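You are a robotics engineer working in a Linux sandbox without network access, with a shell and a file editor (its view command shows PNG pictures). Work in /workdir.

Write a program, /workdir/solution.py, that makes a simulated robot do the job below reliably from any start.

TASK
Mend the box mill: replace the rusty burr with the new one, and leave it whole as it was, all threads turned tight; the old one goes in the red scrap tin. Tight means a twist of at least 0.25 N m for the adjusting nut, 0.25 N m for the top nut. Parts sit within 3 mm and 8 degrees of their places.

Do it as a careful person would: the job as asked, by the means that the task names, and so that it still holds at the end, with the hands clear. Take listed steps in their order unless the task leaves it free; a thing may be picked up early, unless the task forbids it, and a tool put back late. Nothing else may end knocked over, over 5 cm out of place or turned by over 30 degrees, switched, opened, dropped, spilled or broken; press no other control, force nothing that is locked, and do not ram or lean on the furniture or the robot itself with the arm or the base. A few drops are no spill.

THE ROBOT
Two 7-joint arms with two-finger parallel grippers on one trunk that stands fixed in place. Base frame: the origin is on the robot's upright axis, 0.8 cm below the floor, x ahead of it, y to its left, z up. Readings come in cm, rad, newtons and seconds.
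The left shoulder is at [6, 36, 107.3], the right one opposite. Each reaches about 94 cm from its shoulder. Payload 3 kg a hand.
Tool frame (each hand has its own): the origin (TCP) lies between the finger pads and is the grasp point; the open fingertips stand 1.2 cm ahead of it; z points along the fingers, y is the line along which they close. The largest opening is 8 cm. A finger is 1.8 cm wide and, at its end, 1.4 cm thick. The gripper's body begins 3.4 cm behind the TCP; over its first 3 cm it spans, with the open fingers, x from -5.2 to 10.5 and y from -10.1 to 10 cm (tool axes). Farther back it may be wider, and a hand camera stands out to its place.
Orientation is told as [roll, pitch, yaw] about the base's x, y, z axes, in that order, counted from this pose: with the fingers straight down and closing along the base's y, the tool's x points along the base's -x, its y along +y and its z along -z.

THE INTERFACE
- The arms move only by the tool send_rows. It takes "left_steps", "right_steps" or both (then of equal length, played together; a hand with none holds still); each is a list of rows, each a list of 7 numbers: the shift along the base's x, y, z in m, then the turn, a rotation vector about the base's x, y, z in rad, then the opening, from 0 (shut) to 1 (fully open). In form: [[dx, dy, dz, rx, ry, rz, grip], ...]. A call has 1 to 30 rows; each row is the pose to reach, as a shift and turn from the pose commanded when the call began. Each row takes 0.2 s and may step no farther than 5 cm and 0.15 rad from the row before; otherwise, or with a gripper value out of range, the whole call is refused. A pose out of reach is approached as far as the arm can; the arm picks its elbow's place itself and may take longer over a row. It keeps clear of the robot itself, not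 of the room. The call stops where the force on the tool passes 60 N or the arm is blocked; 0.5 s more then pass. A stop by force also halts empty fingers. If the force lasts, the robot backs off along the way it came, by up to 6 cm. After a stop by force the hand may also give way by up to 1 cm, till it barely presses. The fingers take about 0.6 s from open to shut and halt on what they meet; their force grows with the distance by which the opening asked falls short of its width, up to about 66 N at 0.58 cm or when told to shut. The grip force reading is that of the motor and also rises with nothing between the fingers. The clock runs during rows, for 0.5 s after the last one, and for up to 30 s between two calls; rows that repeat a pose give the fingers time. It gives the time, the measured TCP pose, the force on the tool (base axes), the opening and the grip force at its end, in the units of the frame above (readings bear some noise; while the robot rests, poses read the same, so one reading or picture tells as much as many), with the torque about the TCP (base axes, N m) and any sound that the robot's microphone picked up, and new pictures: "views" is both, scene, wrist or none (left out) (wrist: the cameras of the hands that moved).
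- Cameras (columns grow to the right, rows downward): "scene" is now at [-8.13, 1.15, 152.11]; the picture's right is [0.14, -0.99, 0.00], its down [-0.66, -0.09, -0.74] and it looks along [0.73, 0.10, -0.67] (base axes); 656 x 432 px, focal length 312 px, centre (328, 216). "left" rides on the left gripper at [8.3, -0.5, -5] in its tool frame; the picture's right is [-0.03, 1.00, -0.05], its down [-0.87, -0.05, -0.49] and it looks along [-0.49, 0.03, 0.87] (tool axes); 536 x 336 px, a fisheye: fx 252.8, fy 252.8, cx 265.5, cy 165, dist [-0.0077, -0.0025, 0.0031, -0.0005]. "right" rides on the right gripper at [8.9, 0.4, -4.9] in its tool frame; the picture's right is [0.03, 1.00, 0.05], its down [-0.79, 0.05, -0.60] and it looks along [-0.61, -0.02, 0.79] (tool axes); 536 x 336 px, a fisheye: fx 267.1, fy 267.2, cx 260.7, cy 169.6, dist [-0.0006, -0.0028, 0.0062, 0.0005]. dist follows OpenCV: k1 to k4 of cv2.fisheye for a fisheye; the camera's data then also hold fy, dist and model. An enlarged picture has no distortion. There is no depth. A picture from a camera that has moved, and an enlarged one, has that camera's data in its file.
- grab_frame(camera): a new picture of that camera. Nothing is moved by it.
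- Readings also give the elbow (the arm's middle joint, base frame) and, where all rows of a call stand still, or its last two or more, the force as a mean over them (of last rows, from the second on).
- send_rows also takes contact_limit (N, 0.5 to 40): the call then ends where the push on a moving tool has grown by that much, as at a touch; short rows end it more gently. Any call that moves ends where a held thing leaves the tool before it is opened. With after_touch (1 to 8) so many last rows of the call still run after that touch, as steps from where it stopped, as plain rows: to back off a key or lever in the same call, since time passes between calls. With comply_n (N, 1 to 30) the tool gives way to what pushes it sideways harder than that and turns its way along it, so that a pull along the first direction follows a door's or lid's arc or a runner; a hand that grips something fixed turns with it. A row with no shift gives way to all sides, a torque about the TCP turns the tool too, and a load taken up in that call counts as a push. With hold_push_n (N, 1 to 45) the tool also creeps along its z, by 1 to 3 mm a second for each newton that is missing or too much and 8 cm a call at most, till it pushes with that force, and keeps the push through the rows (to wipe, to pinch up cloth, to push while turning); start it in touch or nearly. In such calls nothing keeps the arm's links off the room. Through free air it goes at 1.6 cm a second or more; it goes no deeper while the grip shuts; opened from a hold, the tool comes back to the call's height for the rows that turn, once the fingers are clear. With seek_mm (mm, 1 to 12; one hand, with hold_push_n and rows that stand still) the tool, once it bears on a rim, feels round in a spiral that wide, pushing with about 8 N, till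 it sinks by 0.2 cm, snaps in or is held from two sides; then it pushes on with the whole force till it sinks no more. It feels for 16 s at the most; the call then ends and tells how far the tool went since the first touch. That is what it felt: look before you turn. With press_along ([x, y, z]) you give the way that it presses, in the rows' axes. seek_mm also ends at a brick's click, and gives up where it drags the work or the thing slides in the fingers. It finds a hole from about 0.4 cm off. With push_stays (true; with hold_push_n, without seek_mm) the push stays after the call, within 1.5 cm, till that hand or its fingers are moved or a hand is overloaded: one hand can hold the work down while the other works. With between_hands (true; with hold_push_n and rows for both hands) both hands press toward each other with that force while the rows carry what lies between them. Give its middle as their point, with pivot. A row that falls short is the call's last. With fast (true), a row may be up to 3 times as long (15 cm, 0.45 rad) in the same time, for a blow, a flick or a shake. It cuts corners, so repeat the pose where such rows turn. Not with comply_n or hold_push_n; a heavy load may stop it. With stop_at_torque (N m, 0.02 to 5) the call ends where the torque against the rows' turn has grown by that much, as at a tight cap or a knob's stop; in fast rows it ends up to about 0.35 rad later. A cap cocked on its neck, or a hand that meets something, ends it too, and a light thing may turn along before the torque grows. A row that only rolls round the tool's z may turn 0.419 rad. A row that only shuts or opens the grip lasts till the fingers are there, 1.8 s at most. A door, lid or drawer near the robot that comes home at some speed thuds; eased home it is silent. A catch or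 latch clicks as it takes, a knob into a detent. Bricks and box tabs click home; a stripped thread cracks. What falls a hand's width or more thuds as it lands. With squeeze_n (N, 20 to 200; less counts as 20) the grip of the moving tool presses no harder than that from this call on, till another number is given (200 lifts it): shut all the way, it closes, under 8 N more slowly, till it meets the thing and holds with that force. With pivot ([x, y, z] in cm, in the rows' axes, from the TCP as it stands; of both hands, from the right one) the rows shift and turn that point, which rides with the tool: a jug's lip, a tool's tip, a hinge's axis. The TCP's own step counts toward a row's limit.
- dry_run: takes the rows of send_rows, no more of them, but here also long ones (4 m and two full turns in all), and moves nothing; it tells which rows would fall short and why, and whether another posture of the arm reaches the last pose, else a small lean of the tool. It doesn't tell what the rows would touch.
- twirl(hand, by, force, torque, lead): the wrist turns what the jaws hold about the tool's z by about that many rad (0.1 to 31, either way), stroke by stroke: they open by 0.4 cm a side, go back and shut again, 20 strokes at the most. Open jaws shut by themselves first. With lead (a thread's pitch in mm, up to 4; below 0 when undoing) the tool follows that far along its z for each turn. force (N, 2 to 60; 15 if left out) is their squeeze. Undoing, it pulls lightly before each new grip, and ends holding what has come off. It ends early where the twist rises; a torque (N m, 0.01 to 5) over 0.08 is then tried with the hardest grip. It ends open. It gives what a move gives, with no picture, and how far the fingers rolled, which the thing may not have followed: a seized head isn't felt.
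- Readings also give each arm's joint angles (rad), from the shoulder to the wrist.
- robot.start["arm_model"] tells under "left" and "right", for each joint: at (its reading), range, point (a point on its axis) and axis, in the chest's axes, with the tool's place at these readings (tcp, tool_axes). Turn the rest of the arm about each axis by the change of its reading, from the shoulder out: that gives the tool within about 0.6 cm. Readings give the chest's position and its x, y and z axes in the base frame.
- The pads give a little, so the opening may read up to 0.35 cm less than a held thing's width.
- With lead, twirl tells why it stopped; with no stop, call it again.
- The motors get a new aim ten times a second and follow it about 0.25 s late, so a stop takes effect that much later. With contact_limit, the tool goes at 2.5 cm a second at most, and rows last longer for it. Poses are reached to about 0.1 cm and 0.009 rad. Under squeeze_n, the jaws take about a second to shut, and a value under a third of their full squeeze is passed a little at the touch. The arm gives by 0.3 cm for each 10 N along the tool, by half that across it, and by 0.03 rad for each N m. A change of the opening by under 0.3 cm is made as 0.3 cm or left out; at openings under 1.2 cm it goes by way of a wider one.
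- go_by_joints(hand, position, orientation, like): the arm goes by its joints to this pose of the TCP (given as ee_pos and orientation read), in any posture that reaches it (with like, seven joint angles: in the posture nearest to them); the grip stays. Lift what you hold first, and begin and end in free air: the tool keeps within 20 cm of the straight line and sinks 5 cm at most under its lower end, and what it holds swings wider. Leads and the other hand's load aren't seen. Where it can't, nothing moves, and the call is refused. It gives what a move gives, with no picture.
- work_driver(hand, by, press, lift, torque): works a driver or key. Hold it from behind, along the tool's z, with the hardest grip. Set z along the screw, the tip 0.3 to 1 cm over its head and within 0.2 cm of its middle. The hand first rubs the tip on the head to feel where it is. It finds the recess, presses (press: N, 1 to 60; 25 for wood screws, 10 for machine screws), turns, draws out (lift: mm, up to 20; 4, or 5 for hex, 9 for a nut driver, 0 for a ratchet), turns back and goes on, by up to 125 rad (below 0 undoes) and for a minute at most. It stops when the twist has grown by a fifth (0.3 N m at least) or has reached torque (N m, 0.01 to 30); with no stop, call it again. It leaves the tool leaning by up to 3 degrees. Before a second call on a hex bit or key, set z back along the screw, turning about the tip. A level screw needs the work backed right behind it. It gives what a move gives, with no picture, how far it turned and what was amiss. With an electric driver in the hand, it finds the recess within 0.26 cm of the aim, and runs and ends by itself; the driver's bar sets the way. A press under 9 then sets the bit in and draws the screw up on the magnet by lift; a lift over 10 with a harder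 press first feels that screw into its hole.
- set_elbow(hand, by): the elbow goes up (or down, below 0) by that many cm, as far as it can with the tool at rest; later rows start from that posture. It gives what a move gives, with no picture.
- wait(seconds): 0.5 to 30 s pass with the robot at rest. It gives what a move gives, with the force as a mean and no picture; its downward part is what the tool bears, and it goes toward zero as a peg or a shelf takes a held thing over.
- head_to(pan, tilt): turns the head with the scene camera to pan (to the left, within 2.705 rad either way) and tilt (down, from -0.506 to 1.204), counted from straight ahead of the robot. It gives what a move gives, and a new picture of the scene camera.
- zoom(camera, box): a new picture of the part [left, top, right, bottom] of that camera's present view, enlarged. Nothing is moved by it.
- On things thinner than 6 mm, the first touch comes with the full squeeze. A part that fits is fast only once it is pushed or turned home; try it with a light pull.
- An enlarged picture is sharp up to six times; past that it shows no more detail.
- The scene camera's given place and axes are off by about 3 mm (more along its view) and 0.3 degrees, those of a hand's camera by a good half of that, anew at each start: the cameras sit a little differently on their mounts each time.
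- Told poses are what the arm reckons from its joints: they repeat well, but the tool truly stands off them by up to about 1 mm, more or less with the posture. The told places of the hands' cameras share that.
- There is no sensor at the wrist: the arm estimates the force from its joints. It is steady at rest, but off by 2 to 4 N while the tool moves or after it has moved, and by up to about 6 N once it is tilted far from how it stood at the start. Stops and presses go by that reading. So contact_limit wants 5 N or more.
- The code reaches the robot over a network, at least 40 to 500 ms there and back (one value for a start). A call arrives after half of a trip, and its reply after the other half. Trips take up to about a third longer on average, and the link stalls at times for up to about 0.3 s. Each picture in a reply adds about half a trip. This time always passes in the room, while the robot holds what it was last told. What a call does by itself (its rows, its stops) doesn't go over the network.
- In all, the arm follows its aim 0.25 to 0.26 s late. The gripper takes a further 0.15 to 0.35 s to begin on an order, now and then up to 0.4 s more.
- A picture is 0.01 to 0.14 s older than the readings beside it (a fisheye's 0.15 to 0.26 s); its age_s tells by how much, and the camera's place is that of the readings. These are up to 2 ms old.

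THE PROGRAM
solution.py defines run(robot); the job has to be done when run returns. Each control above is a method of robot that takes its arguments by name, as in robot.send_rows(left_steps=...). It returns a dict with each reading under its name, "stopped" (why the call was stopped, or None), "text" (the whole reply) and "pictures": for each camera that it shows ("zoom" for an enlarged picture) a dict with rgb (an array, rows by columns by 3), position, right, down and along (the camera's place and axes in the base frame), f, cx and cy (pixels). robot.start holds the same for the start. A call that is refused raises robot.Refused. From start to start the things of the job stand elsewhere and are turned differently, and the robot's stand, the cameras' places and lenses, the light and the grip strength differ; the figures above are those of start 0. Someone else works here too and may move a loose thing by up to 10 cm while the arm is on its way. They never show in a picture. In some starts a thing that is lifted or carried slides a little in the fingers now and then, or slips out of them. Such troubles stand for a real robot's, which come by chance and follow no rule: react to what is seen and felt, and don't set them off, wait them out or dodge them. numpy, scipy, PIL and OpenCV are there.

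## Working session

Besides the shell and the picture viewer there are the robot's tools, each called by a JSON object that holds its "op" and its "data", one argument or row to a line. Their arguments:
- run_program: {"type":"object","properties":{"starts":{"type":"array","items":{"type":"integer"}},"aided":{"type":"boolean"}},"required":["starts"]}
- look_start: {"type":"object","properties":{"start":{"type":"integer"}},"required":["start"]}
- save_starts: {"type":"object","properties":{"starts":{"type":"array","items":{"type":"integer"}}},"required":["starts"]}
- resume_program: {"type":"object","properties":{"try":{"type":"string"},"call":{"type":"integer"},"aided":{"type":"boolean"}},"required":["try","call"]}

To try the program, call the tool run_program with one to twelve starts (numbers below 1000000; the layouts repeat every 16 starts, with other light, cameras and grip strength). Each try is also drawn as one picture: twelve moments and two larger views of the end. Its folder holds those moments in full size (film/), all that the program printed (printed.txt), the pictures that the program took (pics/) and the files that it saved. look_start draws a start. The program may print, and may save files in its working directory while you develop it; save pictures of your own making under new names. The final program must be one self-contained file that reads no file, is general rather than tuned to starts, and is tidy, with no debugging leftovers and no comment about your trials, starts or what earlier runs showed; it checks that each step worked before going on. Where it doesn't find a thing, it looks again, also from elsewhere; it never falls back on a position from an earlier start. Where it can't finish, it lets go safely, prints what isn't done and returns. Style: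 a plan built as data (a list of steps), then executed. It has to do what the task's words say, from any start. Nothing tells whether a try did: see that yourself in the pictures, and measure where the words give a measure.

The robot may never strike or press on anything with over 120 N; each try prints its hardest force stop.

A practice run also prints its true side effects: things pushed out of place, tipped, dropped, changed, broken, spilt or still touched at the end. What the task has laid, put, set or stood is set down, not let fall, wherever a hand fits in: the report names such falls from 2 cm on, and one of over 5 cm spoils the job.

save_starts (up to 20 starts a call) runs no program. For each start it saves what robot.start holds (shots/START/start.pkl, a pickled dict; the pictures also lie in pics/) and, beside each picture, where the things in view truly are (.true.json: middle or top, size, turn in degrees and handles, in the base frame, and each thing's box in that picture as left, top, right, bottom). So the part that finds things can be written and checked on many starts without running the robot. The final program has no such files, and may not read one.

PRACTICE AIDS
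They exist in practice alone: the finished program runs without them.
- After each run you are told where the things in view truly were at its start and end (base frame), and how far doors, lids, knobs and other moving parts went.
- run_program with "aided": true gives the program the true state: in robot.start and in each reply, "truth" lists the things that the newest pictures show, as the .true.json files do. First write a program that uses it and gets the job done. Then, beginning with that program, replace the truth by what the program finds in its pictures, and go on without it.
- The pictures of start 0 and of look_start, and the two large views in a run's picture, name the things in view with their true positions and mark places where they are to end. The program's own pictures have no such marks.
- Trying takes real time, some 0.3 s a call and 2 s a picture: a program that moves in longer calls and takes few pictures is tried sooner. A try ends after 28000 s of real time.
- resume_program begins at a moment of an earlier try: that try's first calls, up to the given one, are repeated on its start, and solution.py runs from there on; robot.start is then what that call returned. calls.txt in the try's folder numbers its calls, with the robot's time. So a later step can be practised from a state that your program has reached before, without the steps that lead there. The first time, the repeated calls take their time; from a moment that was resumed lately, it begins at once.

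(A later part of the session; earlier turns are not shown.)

```bash
cd /workdir && wc -l dev/src/*.py && cat dev/src/60_job.py
```

```text
    5 dev/src/00_head.py
   99 dev/src/10_geometry.py
  267 dev/src/20_shapes.py
   94 dev/src/30_room.py
   84 dev/src/35_things.py
  241 dev/src/40_arm.py
  436 dev/src/50_bench.py
  177 dev/src/55_handling.py
  345 dev/src/60_job.py
   54 dev/src/70_plan.py
   70 dev/src/90_dev.py
 1872 total


# ---------------------------------------------------------------- the work on the mill

TURN, STROKE = 2 * np.pi, 5.2
RUNNING_GRIP = 140
UNDO, DO_UP = 1, -1
FINAL_TWIST, LEAST_TWIST = 0.55, 0.3
FEWEST_TURNS, MOST_TURNS = 5.0, 8.5
HANDLE_LEAD = 0.05


class Job(Handling):
    """The steps of the repair. Each may be called again after trouble, and goes on from there."""

    def over_mill(self, yaw, lean):
        """Hover over the mill and bring its pose up to date. Gives the picture."""
        self.arm.opening = 0 if self.things(["hand"]) else 8.0
        hover = stance(at_height(self.mill.origin, self.travel_height), yaw, lean)
        self.travel(self.arm.within_reach(self.arm.wound(hover)))
        return self.sight_mill()

    def mill_yaw(self, part):
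        """The hand's yaw for working on a part in the mill."""
        if part.round:
            return self.arm.yaw_for(self.mill.origin, -3.0 if part.lean else np.mean(WRIST_RANGE))
        return self.arm.yaw_near(self.mill.origin, self.mill.yaw + part.yaw_on_mill)

    def nut_stance(self, nut, end, lift=0.0):
        """The stance on a nut as far down its thread as it has been turned, from end -1 to 1 of a stroke."""
        left = max(0.0, THREAD_LENGTH * self.mill.scale - THREAD_PITCH * max(0.0, nut.turns))
        point = self.on_axis(nut.seat).origin + (left + GRIP_HEIGHT + lift) * UP
        return stance(point, self.mill_yaw(nut) + end * STROKE / 2)

    def go_to_nut(self, nut):
        self.over_mill(self.mill_yaw(nut), 0.0)
        self.arm.opening = self.gape(nut.hold, 2.0)
        self.travel(self.nut_stance(nut, 0))

    def regrip_nut(self, nut, hand, hard):
        self.arm.regrip(hand, self.gape(nut.hold), 200 if hard else RUNNING_GRIP / nut.hold.width)
        self.check_grip(nut)

    def wrench(self, nut, way, count):
        """Turn a nut a little with the hardest grip, bearing down so that the mill stays put.

        Each count takes the nut at another angle. Gives the twists felt on the way.
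        """
        arm, twists = self.arm, []
        self.regrip_nut(nut, self.nut_stance(nut, 0.11 * way * (count - 3), 0.2), hard=True)
        arm.play(line(arm.aim, raised(arm.aim, -0.35), 0.15, 0.1))
        while len(twists) < 7 and (way == UNDO or sum(twists[-2:]) < 2 * FINAL_TWIST):
            arm.play(line(arm.aim, arm.aim + [0, 0, 0, 0.05 * way, 0], 1, 0.03))
            twists.append(-way * arm.read("wrist_torque")[2])
            nut.turns -= 0.05 * way / TURN
        log("twists", None, twists, nut.turns, arm.read("gripper_force"), arm.read("width"), [DEV["truth"].get(n, {}).get("yaw", 0) for n in (nut.name, "box mill handle")]) #DEV
        return np.array(twists)

    def loosen(self, nut):
        """Break a tight nut loose without dragging the mill round."""
        for count in range(6):
            twists = self.wrench(nut, UNDO, count)
            if self.follow_mill() > 0.2:
                raise Trouble(f"the mill turns along with the {nut.name}")
            if twists.mean() < 0.15:
                return

    def unscrew(self, nut):
        """Turn a nut off its thread, and end holding it just over the thread."""
        arm, nut.turns = self.arm, THREAD_LENGTH * self.mill.scale / THREAD_PITCH
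        self.go_to_nut(nut)
        self.loosen(nut)
        for stroke in range(13):
            self.regrip_nut(nut, self.nut_stance(nut, -1), hard=stroke == 0 or stroke >= 7)
            nut.turns -= STROKE / TURN
            arm.play(line(arm.aim, self.nut_stance(nut, 1), 1, 0.4))
            if stroke >= 7:
                arm.play(line(arm.aim, raised(arm.aim, 0.5), 0.15, 0.1))
                log("pull " + nut.name, None, arm.read("wrist_force")[2]) #DEV
                if arm.read("wrist_force")[2] > -5:
                    nut.pose = self.on_axis(nut.seat + THREAD_LENGTH + 0.5 / self.mill.scale)
                    return self.note_held(nut)
                arm.play(line(arm.aim, raised(arm.aim, -0.5), 0.15, 0.1))
        raise Trouble(f"the {nut.name} does not come off its thread")

    def sight_handle(self):
        """Bring up to date how the handle points and droops on the spindle."""
        handle, fits = self.parts["handle"], []
        pic = self.over_mill(self.mill_yaw(handle), 0.0)
        for droop in (0.0, 0.12):
            guess = Pose(self.on_axis(handle.seat + droop).origin, posed(0, droop), self.mill.scale)
            yaws = handle.pose.yaw + np.arange(-0.8, 0.81, 0.03)
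            guess.axes = posed(best_yaw(HANDLE, guess, [pic], yaws, self.screens(handle)), droop)
            fits.append(self.fit_on_mill(handle, pic, guess))
        fit = max(fits, key=lambda item: item.support)
        if fit.support < 0.28:
            raise Trouble("the handle is not to be seen on the mill")
        handle.pose = fit.pose

    def grip_in_mill(self, part):
        """Shut the fingers on a loose part that sits on the spindle."""
        arm = self.arm
        if part.shape is HANDLE:
            self.sight_handle()
        else:
            self.over_mill(self.mill_yaw(part), part.lean)
            part.pose = Pose(self.on_axis(part.seat).origin, posed(self.mill_yaw(part)), self.mill.scale)
        hand = self.grasp(part.pose, part.hold, 0, part.lean)
        if part.shape is HANDLE and arm.ease(hand, 0, np.empty((0, 3))) < 0.5:
            hand = self.grasp(part.pose, part.hold, np.pi, part.lean)
        arm.opening = self.gape(part.hold)
        arm.go(arm.within_reach(raised(hand, self.travel_height - hand[2])))
        self.shut_on(part, hand)

    def take_off(self, part):
        """Lift a part off the spindle, if it is on it, and end holding it."""
        arm, place = self.arm, part.place
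        if place not in ("mill", "spindle"):
            return
        part.hold, part.place = part.holds[0], "unknown" if place == "spindle" else place
        (self.unscrew if part.threaded else self.grip_in_mill)(part)
        gripped = arm.aim
        if part.shape is HANDLE:
            arm.feel(self.holding(part, self.pose_of(part).out(0.65 * UP) - 0.4 * UP, arm.aim[3]), 9, 0.15)
        short = arm.slide(self.on_axis(SPINDLE_TOP).origin[2] + 1 - self.pose_of(part).origin[2])
        if short > 0.5 or not self.mill_stands():
            arm.feel(gripped)
            self.let_go(part, "mill")
            raise Trouble(f"the {part.name} sticks on the spindle")

    def thread_on(self, part):
        """Lower the held part over the spindle until it rests, and let go of it."""
        arm, part.turns = self.arm, 0.0
        rest = part.seat + THREAD_LENGTH * part.threaded

        def at(height, extra):
            return self.holding(part, self.mill.out(height * UP) + extra * UP, self.mill_yaw(part))

        for attempt in range(3):
            self.over_mill(*at(SPINDLE_TOP, 0)[3:])
            arm.feel(at(SPINDLE_TOP, 1.2), pace=0.5)
            self.sight_in_hand(part, 0.0 if attempt else 0.45)
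            arm.go(at(SPINDLE_TOP, 0.6))
            short = arm.feel(at(SPINDLE_TOP, -0.7), pace=0.15)
            log("entry " + part.name, None, short) #DEV
            if short > 0.48 and attempt:
                arm.play([arm.aim] * 2, hold_push_n=6, seek_mm=4, press_along=[0, 0, -1])
                arm.start_afresh()
                short = arm.aim[2] - at(SPINDLE_TOP, -0.7)[2]
            if short <= 0.48:
                sink = arm.aim[2] - at(rest, 0)[2]
                if sink > 1.5:
                    arm.slide(1 - sink)
                short = arm.feel(raised(arm.aim, at(rest, -0.4)[2] - arm.aim[2]), pace=0.15)
                log("rest " + part.name, None, short - 0.4) #DEV
                if short < (1.0 if part.shape is BURR else 0.75):
                    return self.let_go(part, "mill")
            if arm.slide(at(SPINDLE_TOP, 1.2)[2] - arm.aim[2]) > 0.5:
                break
        raise Trouble(f"the {part.name} does not go down the spindle")

    def run_down(self, nut):
        """Run a nut down with a light grip, until the twist rises or its thread must be at an end."""
        arm, free = self.arm, True
        while free and nut.turns < MOST_TURNS:
            self.regrip_nut(nut, self.nut_stance(nut, 1, 0.2), hard=False)
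            quick = nut.turns + STROKE / TURN < FEWEST_TURNS
            if nut.turns == 0 or not quick:
                arm.play(line(arm.aim, raised(arm.aim, -0.25), 0.15, 0.1))
            begin, end = arm.aim, arm.aim - stance(THREAD_PITCH * STROKE / TURN * UP, STROKE)
            limit = 0.5 if quick else float(np.clip(0.3 - arm.read("wrist_torque")[2], 0.15, 0.5))
            free = arm.play(line(begin, end, 1, 0.4 if quick else 0.175), stop_at_torque=limit)
            nut.turns += max(0.0, begin[3] - arm.aim[3]) / TURN

    def carry_mill(self, wrist, lean, nearer):
        """Lift the mill a little by its top nut, and set it down that much nearer, turned as at first."""
        arm, nut = self.arm, self.parts["top nut"]
        yaw = arm.yaw_for(self.mill.origin, wrist)
        self.over_mill(yaw, lean)
        hand = self.grasp(self.on_axis(nut.seat + 0.2), nut.hold, yaw - self.mill.yaw, lean)
        arm.opening = 6.0
        self.travel(hand)
        arm.jaws(0)
        self.check_grip(nut)
        arm.play(line(hand, raised(hand, 1), 0.2, 1) + [raised(hand, 1)] * 6)
        self.follow_mill()
        shift = nearer * heading(bearing(arm.shoulder - self.mill.origin))
        turn = np.clip(wrap(self.first_yaw - self.mill.yaw), -0.55, 0.55)
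        goal = hand + stance(shift, turn)
        arm.play(line(arm.aim, raised(goal, 1), 0.4, 0.04))
        arm.play(line(arm.aim, goal, 0.15, 0.04))
        arm.jaws(6)
        arm.go(self.risen())
        self.move_mill(self.mill.moved([*shift, 0, 0, turn, 0]))
        self.over_mill(yaw, lean)

    def recover(self):
        """After trouble: note what has left the fingers, let go of what cannot be lifted, and rise."""
        arm = self.arm
        if arm is None:
            return
        held = next((part for part in self.parts.values() if part.place == "hand"), None)
        if held and arm.read("width") < max(0.2, self.held_width - 0.5):
            held.pose, held.place = self.pose_of(held), "spindle" if self.on_spindle(held) else "unknown"
            held = None
        if not held and arm.opening == 0:
            arm.jaws(min(8.0, arm.read("width") + 1.3))
        if arm.feel(self.risen(), 10, 0.5) > 0.5 and held and self.on_spindle(held):
            self.let_go(held, "spindle")

    # Steps of the plan.

    def find_spares(self):
        self.search_tin()
        self.search(self.parts["new burr"])

    def touch_board(self):
        """Feel the board's height with the fingertips; it settles the mill's size, too."""
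        arm, hand = self.arm, raised(self.free_spot(self.parts["top nut"]), FINGERTIP - GRIP_HEIGHT)
        arm.opening = 2.0
        self.spots_tried.append(hand[:3])
        self.travel(raised(hand, 1.5))
        if not 0.3 < arm.feel(raised(hand, -1.2), pace=0.15) < 2.1:
            raise Trouble("the board is not felt where it was seen")
        level = arm.measured[2] - FINGERTIP
        arm.go(raised(arm.aim, 3))
        self.spots_tried.clear()
        self.move_mill(Pose(at_height(self.mill.origin, level), self.mill.axes, self.mill.scale))
        self.fit_survey(0.004)

    def bring_near(self):
        """If the mill stands too far for the upright hand, set it a little nearer."""
        spare = self.arm.spare_reach(stance(self.mill.out(17 * UP), 0))
        if spare < 2:
            self.carry_mill(-3.1, 0.4, min(3.5 - spare, 4.0))
            if self.arm.spare_reach(stance(self.mill.out(17 * UP), 0)) < 1:
                raise Trouble("the mill still stands too far away")

    def note_directions(self):
        """Note which way the handle and the bridge lie, so that they go back the same way."""
        handle, bridge = self.parts["handle"], self.parts["bridge"]
        handle.yaw_on_mill = handle.pose.yaw - self.mill.yaw
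        self.sight_handle()
        handle.yaw_on_mill = handle.pose.yaw - self.mill.yaw + HANDLE_LEAD
        middle = self.arm.yaw_for(self.mill.origin, np.mean(WRIST_RANGE))
        bridge.yaw_on_mill = np.pi * (abs(wrap(self.mill.yaw - middle)) > np.pi / 2)

    def remove(self, name):
        part = self.parts[name]
        self.take_off(part)
        if part.place == "hand":
            self.lay_aside(part)
        if part.place == "unknown":
            self.search(part)

    def scrap(self, name):
        part = self.parts[name]
        self.take_off(part)
        if part.place == "unknown":
            self.search(part)
        if part.place == "board" and not part.pose.upright and self.in_tin(part.pose.out(part.middle), 1):
            part.place = "tin"
        elif part.place == "board":
            self.fetch(part)
        if part.place == "hand":
            self.search_tin()
            floor, obstacles = self.under(self.tin.origin), self.obstacles(part)
            obstacles = obstacles[obstacles[:, 2] > floor[2] + TIN_TOP]
            yaws = self.arm.yaw_for(floor, np.arange(-3, 1.6, 0.2))
            hands = [self.holding(part, floor, yaw) for yaw in yaws]
            merits = [min(2.5, self.arm.ease(hand, 4, obstacles)) - self.overhang(hand) for hand in hands]
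            self.set_down(part, hands[np.argmax(merits)], "tin")
        self.search_tin()
        log("tin", None, self.tin.origin, part.pose.origin) #DEV
        if not self.in_tin(part.pose.out(part.middle), 1):
            part.place = "unknown"
            raise Trouble(f"the {name} is not in the tin")

    def put_on(self, name):
        part = self.parts[name]
        self.take_off(part)
        self.fetch(part)
        self.thread_on(part)
        if part.shape is BRIDGE:
            fit = self.fit_on_mill(part, self.over_mill(self.mill_yaw(part), 0.0), part.pose)
            if fit.support < 0.35 or fit.pose.origin[2] > self.on_axis(part.seat).origin[2] + 0.3:
                raise Trouble("the bridge does not sit on its pins")

    def tighten(self, name):
        """Run a nut down its thread and wrench it until it holds the twist, or the mill turns along."""
        arm, nut = self.arm, self.parts[name]
        self.go_to_nut(nut)
        twist, count = 0.0, 0
        while count < 7 and twist < FINAL_TWIST - 0.04 * (count - 1):
            if count == 0:
                self.run_down(nut)
                self.follow_mill()
            twists = self.wrench(nut, DO_UP, count)
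            dragged = self.follow_mill() < -0.07
            if count or dragged or twists.mean() > 0.12 or nut.turns >= MOST_TURNS:
                twist, count = max(twist, twists[-2:].mean()), count + 1
            if dragged:
                break
        arm.jaws(self.gape(nut.hold))
        arm.go(self.risen())
        nut.pose = self.on_axis(nut.seat)
        fit = self.fit_on_mill(nut, self.over_mill(arm.aim[3], 0.0), nut.pose)
        seen, proud = fit.support > 0.35, fit.pose.origin[2] - nut.pose.origin[2] > 0.35
        if proud if seen else twist < LEAST_TWIST:
            nut.turns = 2.0
            raise Trouble(f"the {name} has not come down on its seat")
        doubt = ", and may not be tight" if twist < LEAST_TWIST else ""
        print(f"The {name} took a twist of {twist:.2f} N m{doubt}.")

    def aim_handle(self):
        """Swing the loose handle to where the top nut, dragging it a little, will leave it as it was."""
        handle = self.parts["handle"]
        if handle.place != "mill":
            self.put_on("handle")
        for allowed in (0.04, 0.05, 0.07):
            self.sight_handle()
            if abs(wrap(self.mill.yaw + handle.yaw_on_mill - handle.pose.yaw)) < allowed:
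                return
            self.grip_in_mill(handle)
            turn, hand = wrap(self.mill.yaw + handle.yaw_on_mill - self.pose_of(handle).yaw), self.arm.aim
            self.arm.play([stance(self.mill.origin + posed(angle) @ (hand[:3] - self.mill.origin),
                                  hand[3] + angle, hand[4]) for angle in np.linspace(0, turn, 12)])
            self.let_go(handle, "mill")
        raise Trouble("the handle does not point as it did")

    def turn_mill_back(self):
        """If the mill has turned far along with its nuts, set it as it stood."""
        if abs(wrap(self.first_yaw - self.mill.yaw)) > 0.26:
            self.carry_mill(np.mean(WRIST_RANGE), 0.0, 0.0)
        if abs(wrap(self.first_yaw - self.mill.yaw)) > 0.26:
            raise Trouble("the mill still stands turned")

    def stand_clear(self):
        """Put down whatever is still held, and take the hand away."""
        self.recover()
        for part in self.parts.values():
            if part.place == "hand":
                self.lay_aside(part)
        if self.arm:
            self.arm.withdraw()
```

```bash
cd /workdir && cat dev/src/40_arm.py dev/src/55_handling.py dev/src/70_plan.py
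```

```text
# ---------------------------------------------------------------- the arm
# A stance is (x, y, z, yaw, lean) of the tool. A lean tips the wrist toward the yaw's heading,
# which brings the hand camera to the upper side.

WRIST_RANGE = (-3.35, 1.95)
STRETCH_RANGE = (22.0, 70.5)
FINGERTIP = 1.22
HAND_BOXES = [((-3.3, -10.3, -11), (3.3, 10.3, -3.4)), ((-5.3, -4.5, -14), (10.8, 4.5, -3.4)),
              ((-7, -7, -34), (7, 7, -11))]
HAND_POINTS = np.vstack([block(*np.linspace(low, high, 5).T) for low, high in HAND_BOXES])


class Trouble(Exception):
    """A step did not work out."""


def stance(point, yaw, lean=0.0):
    return np.array([*point, yaw, lean], float)


def raised(pose, height):
    return pose + [0, 0, height, 0, 0]


def tool_frame(pose):
    return Pose(pose[:3], posed(pose[3], pose[4]) @ FINGERS_DOWN, 1.0)


def line(start, end, pace, turn):
    """Even steps between two stances, none longer than pace (cm) or turn (rad)."""
    change = end - start
    count = int(np.ceil(max(np.linalg.norm(change[:3]) / pace, np.linalg.norm(change[3:]) / turn, 1)))
    return [start + change * k / count for k in range(1, count + 1)]


def zoom_box(cam, points):
    """The part of a camera's view that holds the points."""
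    height, width = cam["rgb"].shape[:2]
    side = 60 if cam.get("model") == "fisheye" else 0
    pixels = project(cam, points)
    low = np.clip(pixels.min(0), [side, 0], [width - side - 40, height - 40])
    high = np.clip(pixels.max(0), low + 40, [width - side, height])
    return [int(value) for value in (*low, *high)]


class Arm:
    """One arm with its hand camera. It keeps count of the stance last commanded."""

    def __init__(self, robot, name):
        self.robot, self.name, self.reply = robot, name, robot.start
        self.side = 1 if name == "left" else -1
        self.shoulder = np.array([6.0, 36.0 * self.side, 107.3])
        self.aim = stance(self.read("ee_pos"), 0.0)
        self.commanded_axes, self.opening, self.stuck = FINGERS_DOWN, 8.0, False
        self.mount = robot.start["pictures"][name], self.frame
        self.camera_error = np.zeros(6)

    def read(self, key):
        return self.reply[f"{self.name}_{key}"]

    @property
    def frame(self):
        roll, pitch, yaw = self.read("orientation")
        return Pose(self.read("ee_pos"), posed(yaw, pitch, roll) @ FINGERS_DOWN, 1.0)

    @property
    def measured(self):
        _, lean, yaw = self.read("orientation")
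        return stance(self.read("ee_pos"), self.aim[3] + wrap(yaw - self.aim[3]), lean)

    def yaw_for(self, point, wrist):
        """The tool's yaw over a point, with the last joint at that angle."""
        return bearing(point - self.shoulder) + self.side * wrist

    def yaw_near(self, point, yaw):
        """The nearest to a yaw that the last joint allows the tool over a point."""
        middle, half = self.yaw_for(point, np.mean(WRIST_RANGE)), np.ptp(WRIST_RANGE) / 2
        return middle + np.clip(wrap(yaw - middle), -half, half)

    def wound(self, pose):
        """The stance with its yaw counted so that the last joint is nearest to its middle."""
        middle = self.yaw_for(pose[:3], np.mean(WRIST_RANGE))
        return stance(pose[:3], middle + wrap(pose[3] - middle), pose[4])

    def stretch(self, pose):
        """How far a stance takes the wrist from the shoulder."""
        along = tool_frame(pose).axes[:, 2]
        wrist = pose[:3] - 21 * along - self.shoulder
        return np.hypot(np.linalg.norm(np.cross(wrist, along)) - 8.8, wrist @ along)

    def spare_reach(self, pose):
        return np.ptp(STRETCH_RANGE) / 2 - abs(self.stretch(pose) - np.mean(STRETCH_RANGE))

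    def within_reach(self, pose):
        step = stance(0.5 * heading(bearing(pose[:3] - self.shoulder)), 0)
        step *= np.sign(np.mean(STRETCH_RANGE) - self.stretch(pose))
        while self.spare_reach(pose) < 1:
            pose = pose + step
        return pose

    def ease(self, pose, opening, obstacles):
        """The least margin that a stance leaves to the arm's limits and to things around."""
        wrist = self.side * (pose[3] - self.yaw_for(pose[:3], 0))
        local = tool_frame(pose).into(obstacles)
        fingers = ((-1, -opening / 2 - 2, -3.4), (1, opening / 2 + 2, FINGERTIP))
        gaps = []
        for low, high in [fingers, *HAND_BOXES]:
            outside = np.maximum(low - local, local - high)
            distance = np.linalg.norm(outside.clip(0), axis=1) + outside.max(1).clip(max=0)
            gaps.append(distance.min(initial=99))
        flange = tool_frame(pose).out([0, 0, -21])
        forearm = flange + np.outer(np.linspace(0.1, 0.5, 9), self.shoulder - flange)
        gaps.append(np.linalg.norm(obstacles[:, None] - forearm, axis=2).min(initial=99) - 7)
        return min(*gaps, self.spare_reach(pose),
                   1 + 8 * min(wrist - WRIST_RANGE[0], WRIST_RANGE[1] - wrist))

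    def start_afresh(self):
        """Count on from where the tool truly is."""
        self.aim, self.commanded_axes = self.measured, self.frame.axes

    def play(self, path, openings=None, **guards):
        """Run through stances. Tells whether the tool got to the last one."""
        held = self.read("width") if self.opening == 0 and openings is None else 0.0
        openings = openings or [self.opening] * len(path)
        for first in range(0, len(path), 30):
            poses, rows = path[first:first + 30], []
            for pose, self.opening in zip(poses, openings[first:]):
                turn = Rotation.from_matrix(tool_frame(pose).axes @ self.commanded_axes.T).as_rotvec()
                if abs(pose[3] - self.aim[3] - turn[2]) > np.pi:
                    turn *= 1 - 2 * np.pi / np.linalg.norm(turn)
                rows.append([*(pose[:3] - self.aim[:3]) / 100, *turn, self.opening / 8])
            self.reply = self.robot.send_rows(**{f"{self.name}_steps": np.array(rows).tolist()}, **guards)
            start, self.aim, stop = self.aim, poses[-1], self.reply["stopped"] or ""
            strayed = np.linalg.norm((self.measured - self.aim) * [1, 1, 1, 10, 10]) > 1.0
            if "row's line" in stop:
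                way = self.aim - start
                self.aim = start + way * ((self.measured - start) @ way) / max(way @ way, 1e-9)
            self.commanded_axes = tool_frame(self.aim).axes
            if "row's line" not in stop and (stop or strayed):
                self.aim = (start + self.aim) / 2
                self.start_afresh()
            if "left the tool" in stop or self.read("width") < held - 0.4:
                raise Trouble("the part slipped out of the fingers")
            if stop or strayed:
                return False
        return True

    def go(self, *poses):
        """Move through free air by way of these stances, and come to rest."""
        for _ in range(3):
            path = [self.aim]
            for pose in poses:
                path += line(path[-1], pose, 3.0, 0.135)
            arrived = self.play(path[1:] + path[-1:])
            if self.reply["stopped"]:
                break
            askew = Rotation.from_matrix(self.frame.axes @ self.commanded_axes.T).magnitude()
            if arrived and np.linalg.norm(self.frame.origin - self.aim[:3]) < 0.16 and askew < 0.013:
                return
            self.start_afresh()
            poses = poses[-1:]
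        else:
            self.stuck = True
        raise Trouble(f"the {self.name} arm did not get where it was sent")

    def feel(self, goal, limit=7, pace=0.2):
        """Move toward a stance until something is met. Tells how far short the tool stays."""
        for _ in range(5):
            before = self.aim
            if self.play(line(self.aim, goal, pace, 0.1), contact_limit=limit):
                break
            if np.linalg.norm((self.aim - before)[:3]) < 0.3:
                break
        return float(np.linalg.norm((goal - self.measured)[:3]))

    def slide(self, height):
        """Take a held part up or down the spindle, circling a little where it catches.

        Tells how far short the tool stays.
        """
        goal = raised(self.aim, height)
        short = self.feel(goal, 9, 0.4)
        for radius in (0.1, 0.16, 0.22):
            if short > 0.5:
                caught = raised(goal, self.aim[2] - goal[2])
                self.play([caught + stance(radius * heading(angle) + np.sign(height) * 0.04 * angle * UP, 0)
                           for angle in np.arange(0, 8, 0.7)])
                short = self.feel(goal, 9, 0.4)
        return short

    def jaws(self, opening, squeeze=200):
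        self.play([self.aim] * 2, [opening] * 2, squeeze_n=squeeze)
        return self.read("width")

    def regrip(self, pose, opening, squeeze):
        """Open, roll the hand to another stance on the same axis, and shut again."""
        centred = stance(pose[:3], self.aim[3], pose[4])
        path = [self.aim, *line(self.aim, centred, 0.5, 0.1), *line(centred, pose, 1, 0.4), pose, pose]
        self.play(path, [opening] * (len(path) - 2) + [0, 0], squeeze_n=squeeze)
        return self.read("width")

    def look(self, point, radius):
        """An enlarged picture of the ball round a point, by the hand camera."""
        pic, then = self.mount
        turn = self.frame.axes @ then.axes.T
        cam = {**pic, "position": self.frame.out(then.into(pic["position"])),
               **{key: turn @ pic[key] for key in ("right", "down", "along")}}
        ball = point + radius * lathe([(np.cos(a), np.sin(a)) for a in np.linspace(-1.4, 1.4, 7)])
        reply = self.robot.zoom(camera=self.name, box=zoom_box(cam, ball))
        return corrected(reply["pictures"]["zoom"], self.camera_error)

    def fingers(self):
        """The fingers and the palm as a shape with its pose, for what they hide."""
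        gap = self.read("width") / 2
        finger = np.vstack([block((-1, 1), (gap - 0.1, gap + 1.5), (1.3, -0.9)),
                            block((-1.2, 1.2), (gap + 0.9, gap + 2.8), (-4.5,))])
        palm = block((-2.4, 2.4), (-6, 6), (-3.5, -5))
        return Shape([finger, finger * [1, -1, 1], palm]), self.frame

    def unwind(self):
        """If the arm has wound itself up to its stops, take a natural posture high over the work."""
        angles = np.abs(self.read("joint angles"))
        if self.stuck or angles[:3].max() > 2.65:
            outward, self.stuck = bearing(self.aim[:3] - self.shoulder), False
            pose = stance(at_height(self.shoulder + 57 * heading(outward), 115), outward)
            in_line = stance(pose[:3], self.yaw_for(pose[:3], -3.0), 1.1)
            for way in (raised(self.aim, max(0.0, 102 - self.aim[2])), in_line if angles[4] > 2 else pose):
                self.play(line(self.aim, way, 3.0, 0.135))
            self.reply = self.robot.go_by_joints(
                hand=self.name, position=pose[:3].tolist(), orientation=[0.0, 0.0, float(outward)],
                like=[float(-self.side * outward), 0.2, 0.0, 1.7, 0.0, 1.2, 0.0])
            self.aim = pose
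            self.start_afresh()

    def withdraw(self):
        """Rise and go to the side, out of the head camera's view."""
        self.unwind()
        high = self.within_reach(raised(self.aim, max(0.0, 110 - self.aim[2])))
        self.go(high, stance([36, 50 * self.side, 112], 0))



# ---------------------------------------------------------------- taking up and laying down

class Handling(Bench):
    """Taking parts from the board and laying them down on it."""

    def __init__(self, robot):
        super().__init__(robot)
        self.spots_tried, self.held_width = [], 0.0

    def grasp(self, pose, hold, turn, lean):
        """The stance for a hold on a part, with the hand turned that far from the part's yaw."""
        point, yaw = pose.out([hold.x, 0, hold.z]), pose.yaw + turn
        if pose.upright:
            point, lean = point + GRIP_HEIGHT * pose.axes[:, 2], lean + pose.axes[:, 2] @ heading(yaw)
        point[2] = max(point[2], self.under(point)[2] + GRIP_HEIGHT + min(abs(lean), 0.2))
        return self.arm.wound(stance(point, yaw, lean))

    def gape(self, hold, room=1.3):
        return hold.width * self.mill.scale + room

    def ease_of(self, pose, way, obstacles):
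        return self.arm.ease(self.grasp(pose, *way), self.gape(way[0], 2.2), obstacles)

    def best_grasp(self, part):
        """The easiest of the ways to take a part from the board; if it can be, one that gets it ready."""
        obstacles, ready, found = self.obstacles(part), part.ready_ways(part.pose), []
        for way in ready + part.other_ways():
            ease, (_, turn, lean) = self.ease_of(part.pose, way, obstacles), way
            merit = 3 if way in ready and ease > 0.4 else -abs(np.sin(2 * turn))
            hand = self.grasp(part.pose, *way)
            cost = 0.6 * abs(lean) + 0.1 * abs(hand[3] - self.arm.aim[3]) + 0.5 * self.overhang(hand)
            if ease > -0.8:
                found.append((merit + min(ease, 2.0) - cost, way))
        if not found:
            raise Trouble(f"the hand cannot get at the {part.name}")
        log("grasp " + part.name, None, max(found)[0], *max(found)[1]) #DEV
        return max(found)[1]

    def holding(self, part, point, yaw):
        """The stance, at a yaw of the hand, in which the held part stands on a point as upright as can be."""
        up = FINGERS_DOWN @ part.pose.axes[:, 2]
        hand = stance(point, yaw, np.clip(-np.arctan2(up[0], up[2]), BACK_LEAN, part.hold.steepest))
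        pose = part.pose.carried_by(tool_frame(hand))
        foot = at_height(pose.origin, pose.out(part.corners)[:, 2].min())
        return self.arm.wound(hand + stance(point - foot, 0))

    def check_grip(self, part):
        width = self.arm.read("width")
        if width < 0.3 or part.hold is part.holds[0] and abs(width - self.gape(part.hold, 0)) > 0.35:
            raise Trouble(f"the fingers did not close on the {part.name}")

    def shut_on(self, part, hand):
        """Go down to a stance round a part, shut the fingers, and note how it sits in them."""
        if self.arm.feel(hand, pace=0.4) > 0.3:
            raise Trouble(f"the hand met something over the {part.name}")
        self.arm.jaws(0)
        self.check_grip(part)
        self.note_held(part)

    def note_held(self, part):
        part.place, part.pose = "hand", part.pose.seen_from(self.arm.frame)
        part.pose.origin[1] -= part.pose.out([part.hold.x, 0, part.hold.z])[1]
        self.held_width = self.arm.read("width")

    def let_go(self, part, place):
        """Open the fingers round a part that stands on something, and rise clear of it."""
        part.pose, part.place = self.pose_of(part), place
        self.arm.jaws(self.gape(part.hold))
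        self.arm.go(self.risen())

    def spot_among(self, part, obstacles, margin):
        """A bare place where a part can be laid and later taken again: the hand's stance, and its pose."""
        arm, held = self.arm, part.place == "hand"
        lying = Pose(np.zeros(3), np.eye(3), self.mill.scale)
        if held:
            lying = part.pose.carried_by(tool_frame(self.holding(part, np.zeros(3), 0.0)))
            lying.axes = posed(lying.yaw) if lying.axes[2, 2] > 0.8 else lying.axes
        footprint, spots = lying.out(part.corners[::4]) * [1, 1, 0], []
        nearest = cKDTree(obstacles[obstacles[:, 2] < self.board.middle[2] + 5, :2])
        bare = colour_map(self.overview, self.board, "board")
        for point in self.board.grid(1.5):
            if nearest.query(point[:2])[0] < margin + 2:
                continue
            behind = (point - self.board.middle) @ heading(self.board.yaw)
            far = 0.1 * span(point - self.mill.origin) + 0.25 * max(0.0, behind)
            for wrist in np.arange(-3.1, 1.71, 0.6 if part.round else 0.3):
                yaw = arm.yaw_for(point, wrist)
                place = Pose(point, posed(yaw), 1.0)
                inset = self.board.inset(place.out(footprint)).min()
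                cost = (far + 0.4 * max(0.0, 6 - inset) + 0.15 * abs(yaw - arm.aim[3])
                        + 3 * part.lean * np.cos(wrist) ** 2)
                if inset > 1.5:
                    spots.append((cost, place))
        for _, place in sorted(spots, key=lambda item: item[0]):
            foot, pose = place.out(footprint), lying.carried_by(place)
            hand = (self.holding(part, place.origin, place.yaw) if held
                    else self.grasp(pose, part.hold, 0, part.lean))
            if (arm.spare_reach(hand) > margin and self.overhang(hand) < 2 - margin
                    and nearest.query(foot[:, :2])[0].min() > margin + 1
                    and sample(bare, project(self.overview, foot)).mean() > 0.7
                    and arm.ease(hand, self.gape(part.hold, 2.2), obstacles) > margin
                    and any(self.ease_of(pose, way, obstacles) > margin for way in part.ready_ways(pose))):
                return hand, pose
        return None, None

    def free_spot(self, part):
        """The stance for laying a part down; if it can be, where it leaves room for the long parts."""
        long_parts = [other for other in self.parts.values() if not other.round]
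        waiting = [other for other in long_parts[::-1] if other.place == "mill"]
        rooms = [other.finger_room(other.pose) for other in long_parts if other.place == "board"]
        for margin, others in ((1.4, waiting), (0.6, waiting), (0.6, []), (0.0, [])):
            obstacles = np.vstack([self.obstacles(part), *rooms, *self.spots_tried[-2:]])
            for other in others + [part]:
                hand, pose = self.spot_among(other, obstacles, margin)
                if pose is None:
                    break
                if other is part:
                    return hand
                obstacles = np.vstack([obstacles, posts(other.shape, pose), other.finger_room(pose)])
        self.spots_tried.clear()
        raise Trouble(f"there is no room on the board for the {part.name}")

    def set_down(self, part, hand, place):
        """Lower the held part to a stance in which it stands, and let go of it."""
        self.spots_tried.append(posts(part.shape, part.pose.carried_by(tool_frame(hand))))
        self.travel(raised(hand, 5), surely_free=True)
        if self.arm.feel(raised(hand, 2), pace=0.5) > 0.5:
            raise Trouble(f"the {part.name} met something on its way down")
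        short = self.arm.feel(raised(hand, -1.0))
        log("set down " + part.name, None, short - 1.0) #DEV
        if not 0.2 < short < 1.35 + 0.4 * len(self.spots_tried):
            raise Trouble(f"the {part.name} did not come down where it should")
        self.let_go(part, place)
        self.spots_tried.clear()

    def lay_aside(self, part):
        self.set_down(part, self.free_spot(part), "board")
        if part.pose.upright:
            part.pose = Pose(self.under(part.pose.origin), posed(part.pose.yaw), self.mill.scale)
        else:
            part.place = "unknown"

    def pick_up(self, part):
        """Take a part from the board. Tells whether it is held as the mill needs it."""
        arm = self.arm
        for _ in range(2):
            if part.place == "unknown":
                self.search(part)
            way = self.best_grasp(part)
            part.hold, ready = way[0], part.pose.upright and way in part.ready_ways(part.pose)
            arm.opening = 8.0
            self.travel(raised(self.grasp(part.pose, *way), 7))
            middle = part.pose.out(part.middle)
            ways = [posed(yaw) @ part.pose.axes for yaw in ([0] if part.round else [0, -0.06, 0.06])]
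            pose = self.fit_on_board(part, arm.look(middle, part.radius + 2), middle, 1.5, ways)
            if pose:
                part.pose = pose
                break
            part.place = "unknown"
        arm.jaws(self.gape(part.hold, 2.2))
        hand = self.grasp(part.pose, *way)
        arm.feel(raised(hand, 4), pace=0.5)
        self.shut_on(part, hand)
        arm.go(raised(arm.aim, 3))
        return ready

    def fetch(self, part):
        """Take a part from the board as the mill needs it, by way of a bare place if it lies awkwardly."""
        for _ in range(5):
            if part.place == "hand":
                self.lay_aside(part)
                part.place = "unknown"
            if self.pick_up(part):
                return
        raise Trouble(f"the {part.name} cannot be taken in the right way")


# ---------------------------------------------------------------- the plan

PLAN = [
    ("find and measure the mill", Job.find_mill),
    ("find the scrap tin and the new burr", Job.find_spares),
    ("feel the height of the board", Job.touch_board),
    ("bring the mill within reach", Job.bring_near),
    ("note how the handle and the bridge lie", Job.note_directions),
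    ("take off the top nut", Job.remove, "top nut"),
    ("take off the handle", Job.remove, "handle"),
    ("take off the adjusting nut", Job.remove, "adjusting nut"),
    ("take off the bridge", Job.remove, "bridge"),
    ("put the rusty burr in the scrap tin", Job.scrap, "rusty burr"),
    ("put in the new burr", Job.put_on, "new burr"),
    ("put on the bridge", Job.put_on, "bridge"),
    ("put on the adjusting nut", Job.put_on, "adjusting nut"),
    ("tighten the adjusting nut", Job.tighten, "adjusting nut"),
    ("put on the handle", Job.put_on, "handle"),
    ("point the handle as it was", Job.aim_handle),
    ("put on the top nut", Job.put_on, "top nut"),
    ("tighten the top nut", Job.tighten, "top nut"),
    ("see that the mill stands as it did", Job.turn_mill_back),
    ("see that the rusty burr is still in the tin", Job.scrap, "rusty burr"),
    ("let go and take the hand away", Job.stand_clear),
]
ATTEMPTS = 7


def carry_out(job, title, action, *arguments):
    """Do one step, trying again after trouble. Tells whether it got done."""
    for attempt in range(ATTEMPTS):
        try:
            if attempt:
                job.recover()
            log("== " + title) #DEV
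            action(job, *arguments)
            return True
        except (Trouble, job.robot.Refused) as trouble:
            print(f"{title}: {trouble}")
            log(f"TROUBLE {trouble} / {title}") #DEV
    return False


def run(robot):
    job = Job(robot)
    DEV["job"] = job #DEV
    for index, step in enumerate(PLAN):
        if not carry_out(job, *step):
            carry_out(job, *PLAN[-1])
            print("Not done:", "; ".join(title for title, *_ in PLAN[index:]))
            return
    print("The mill is mended.")
```

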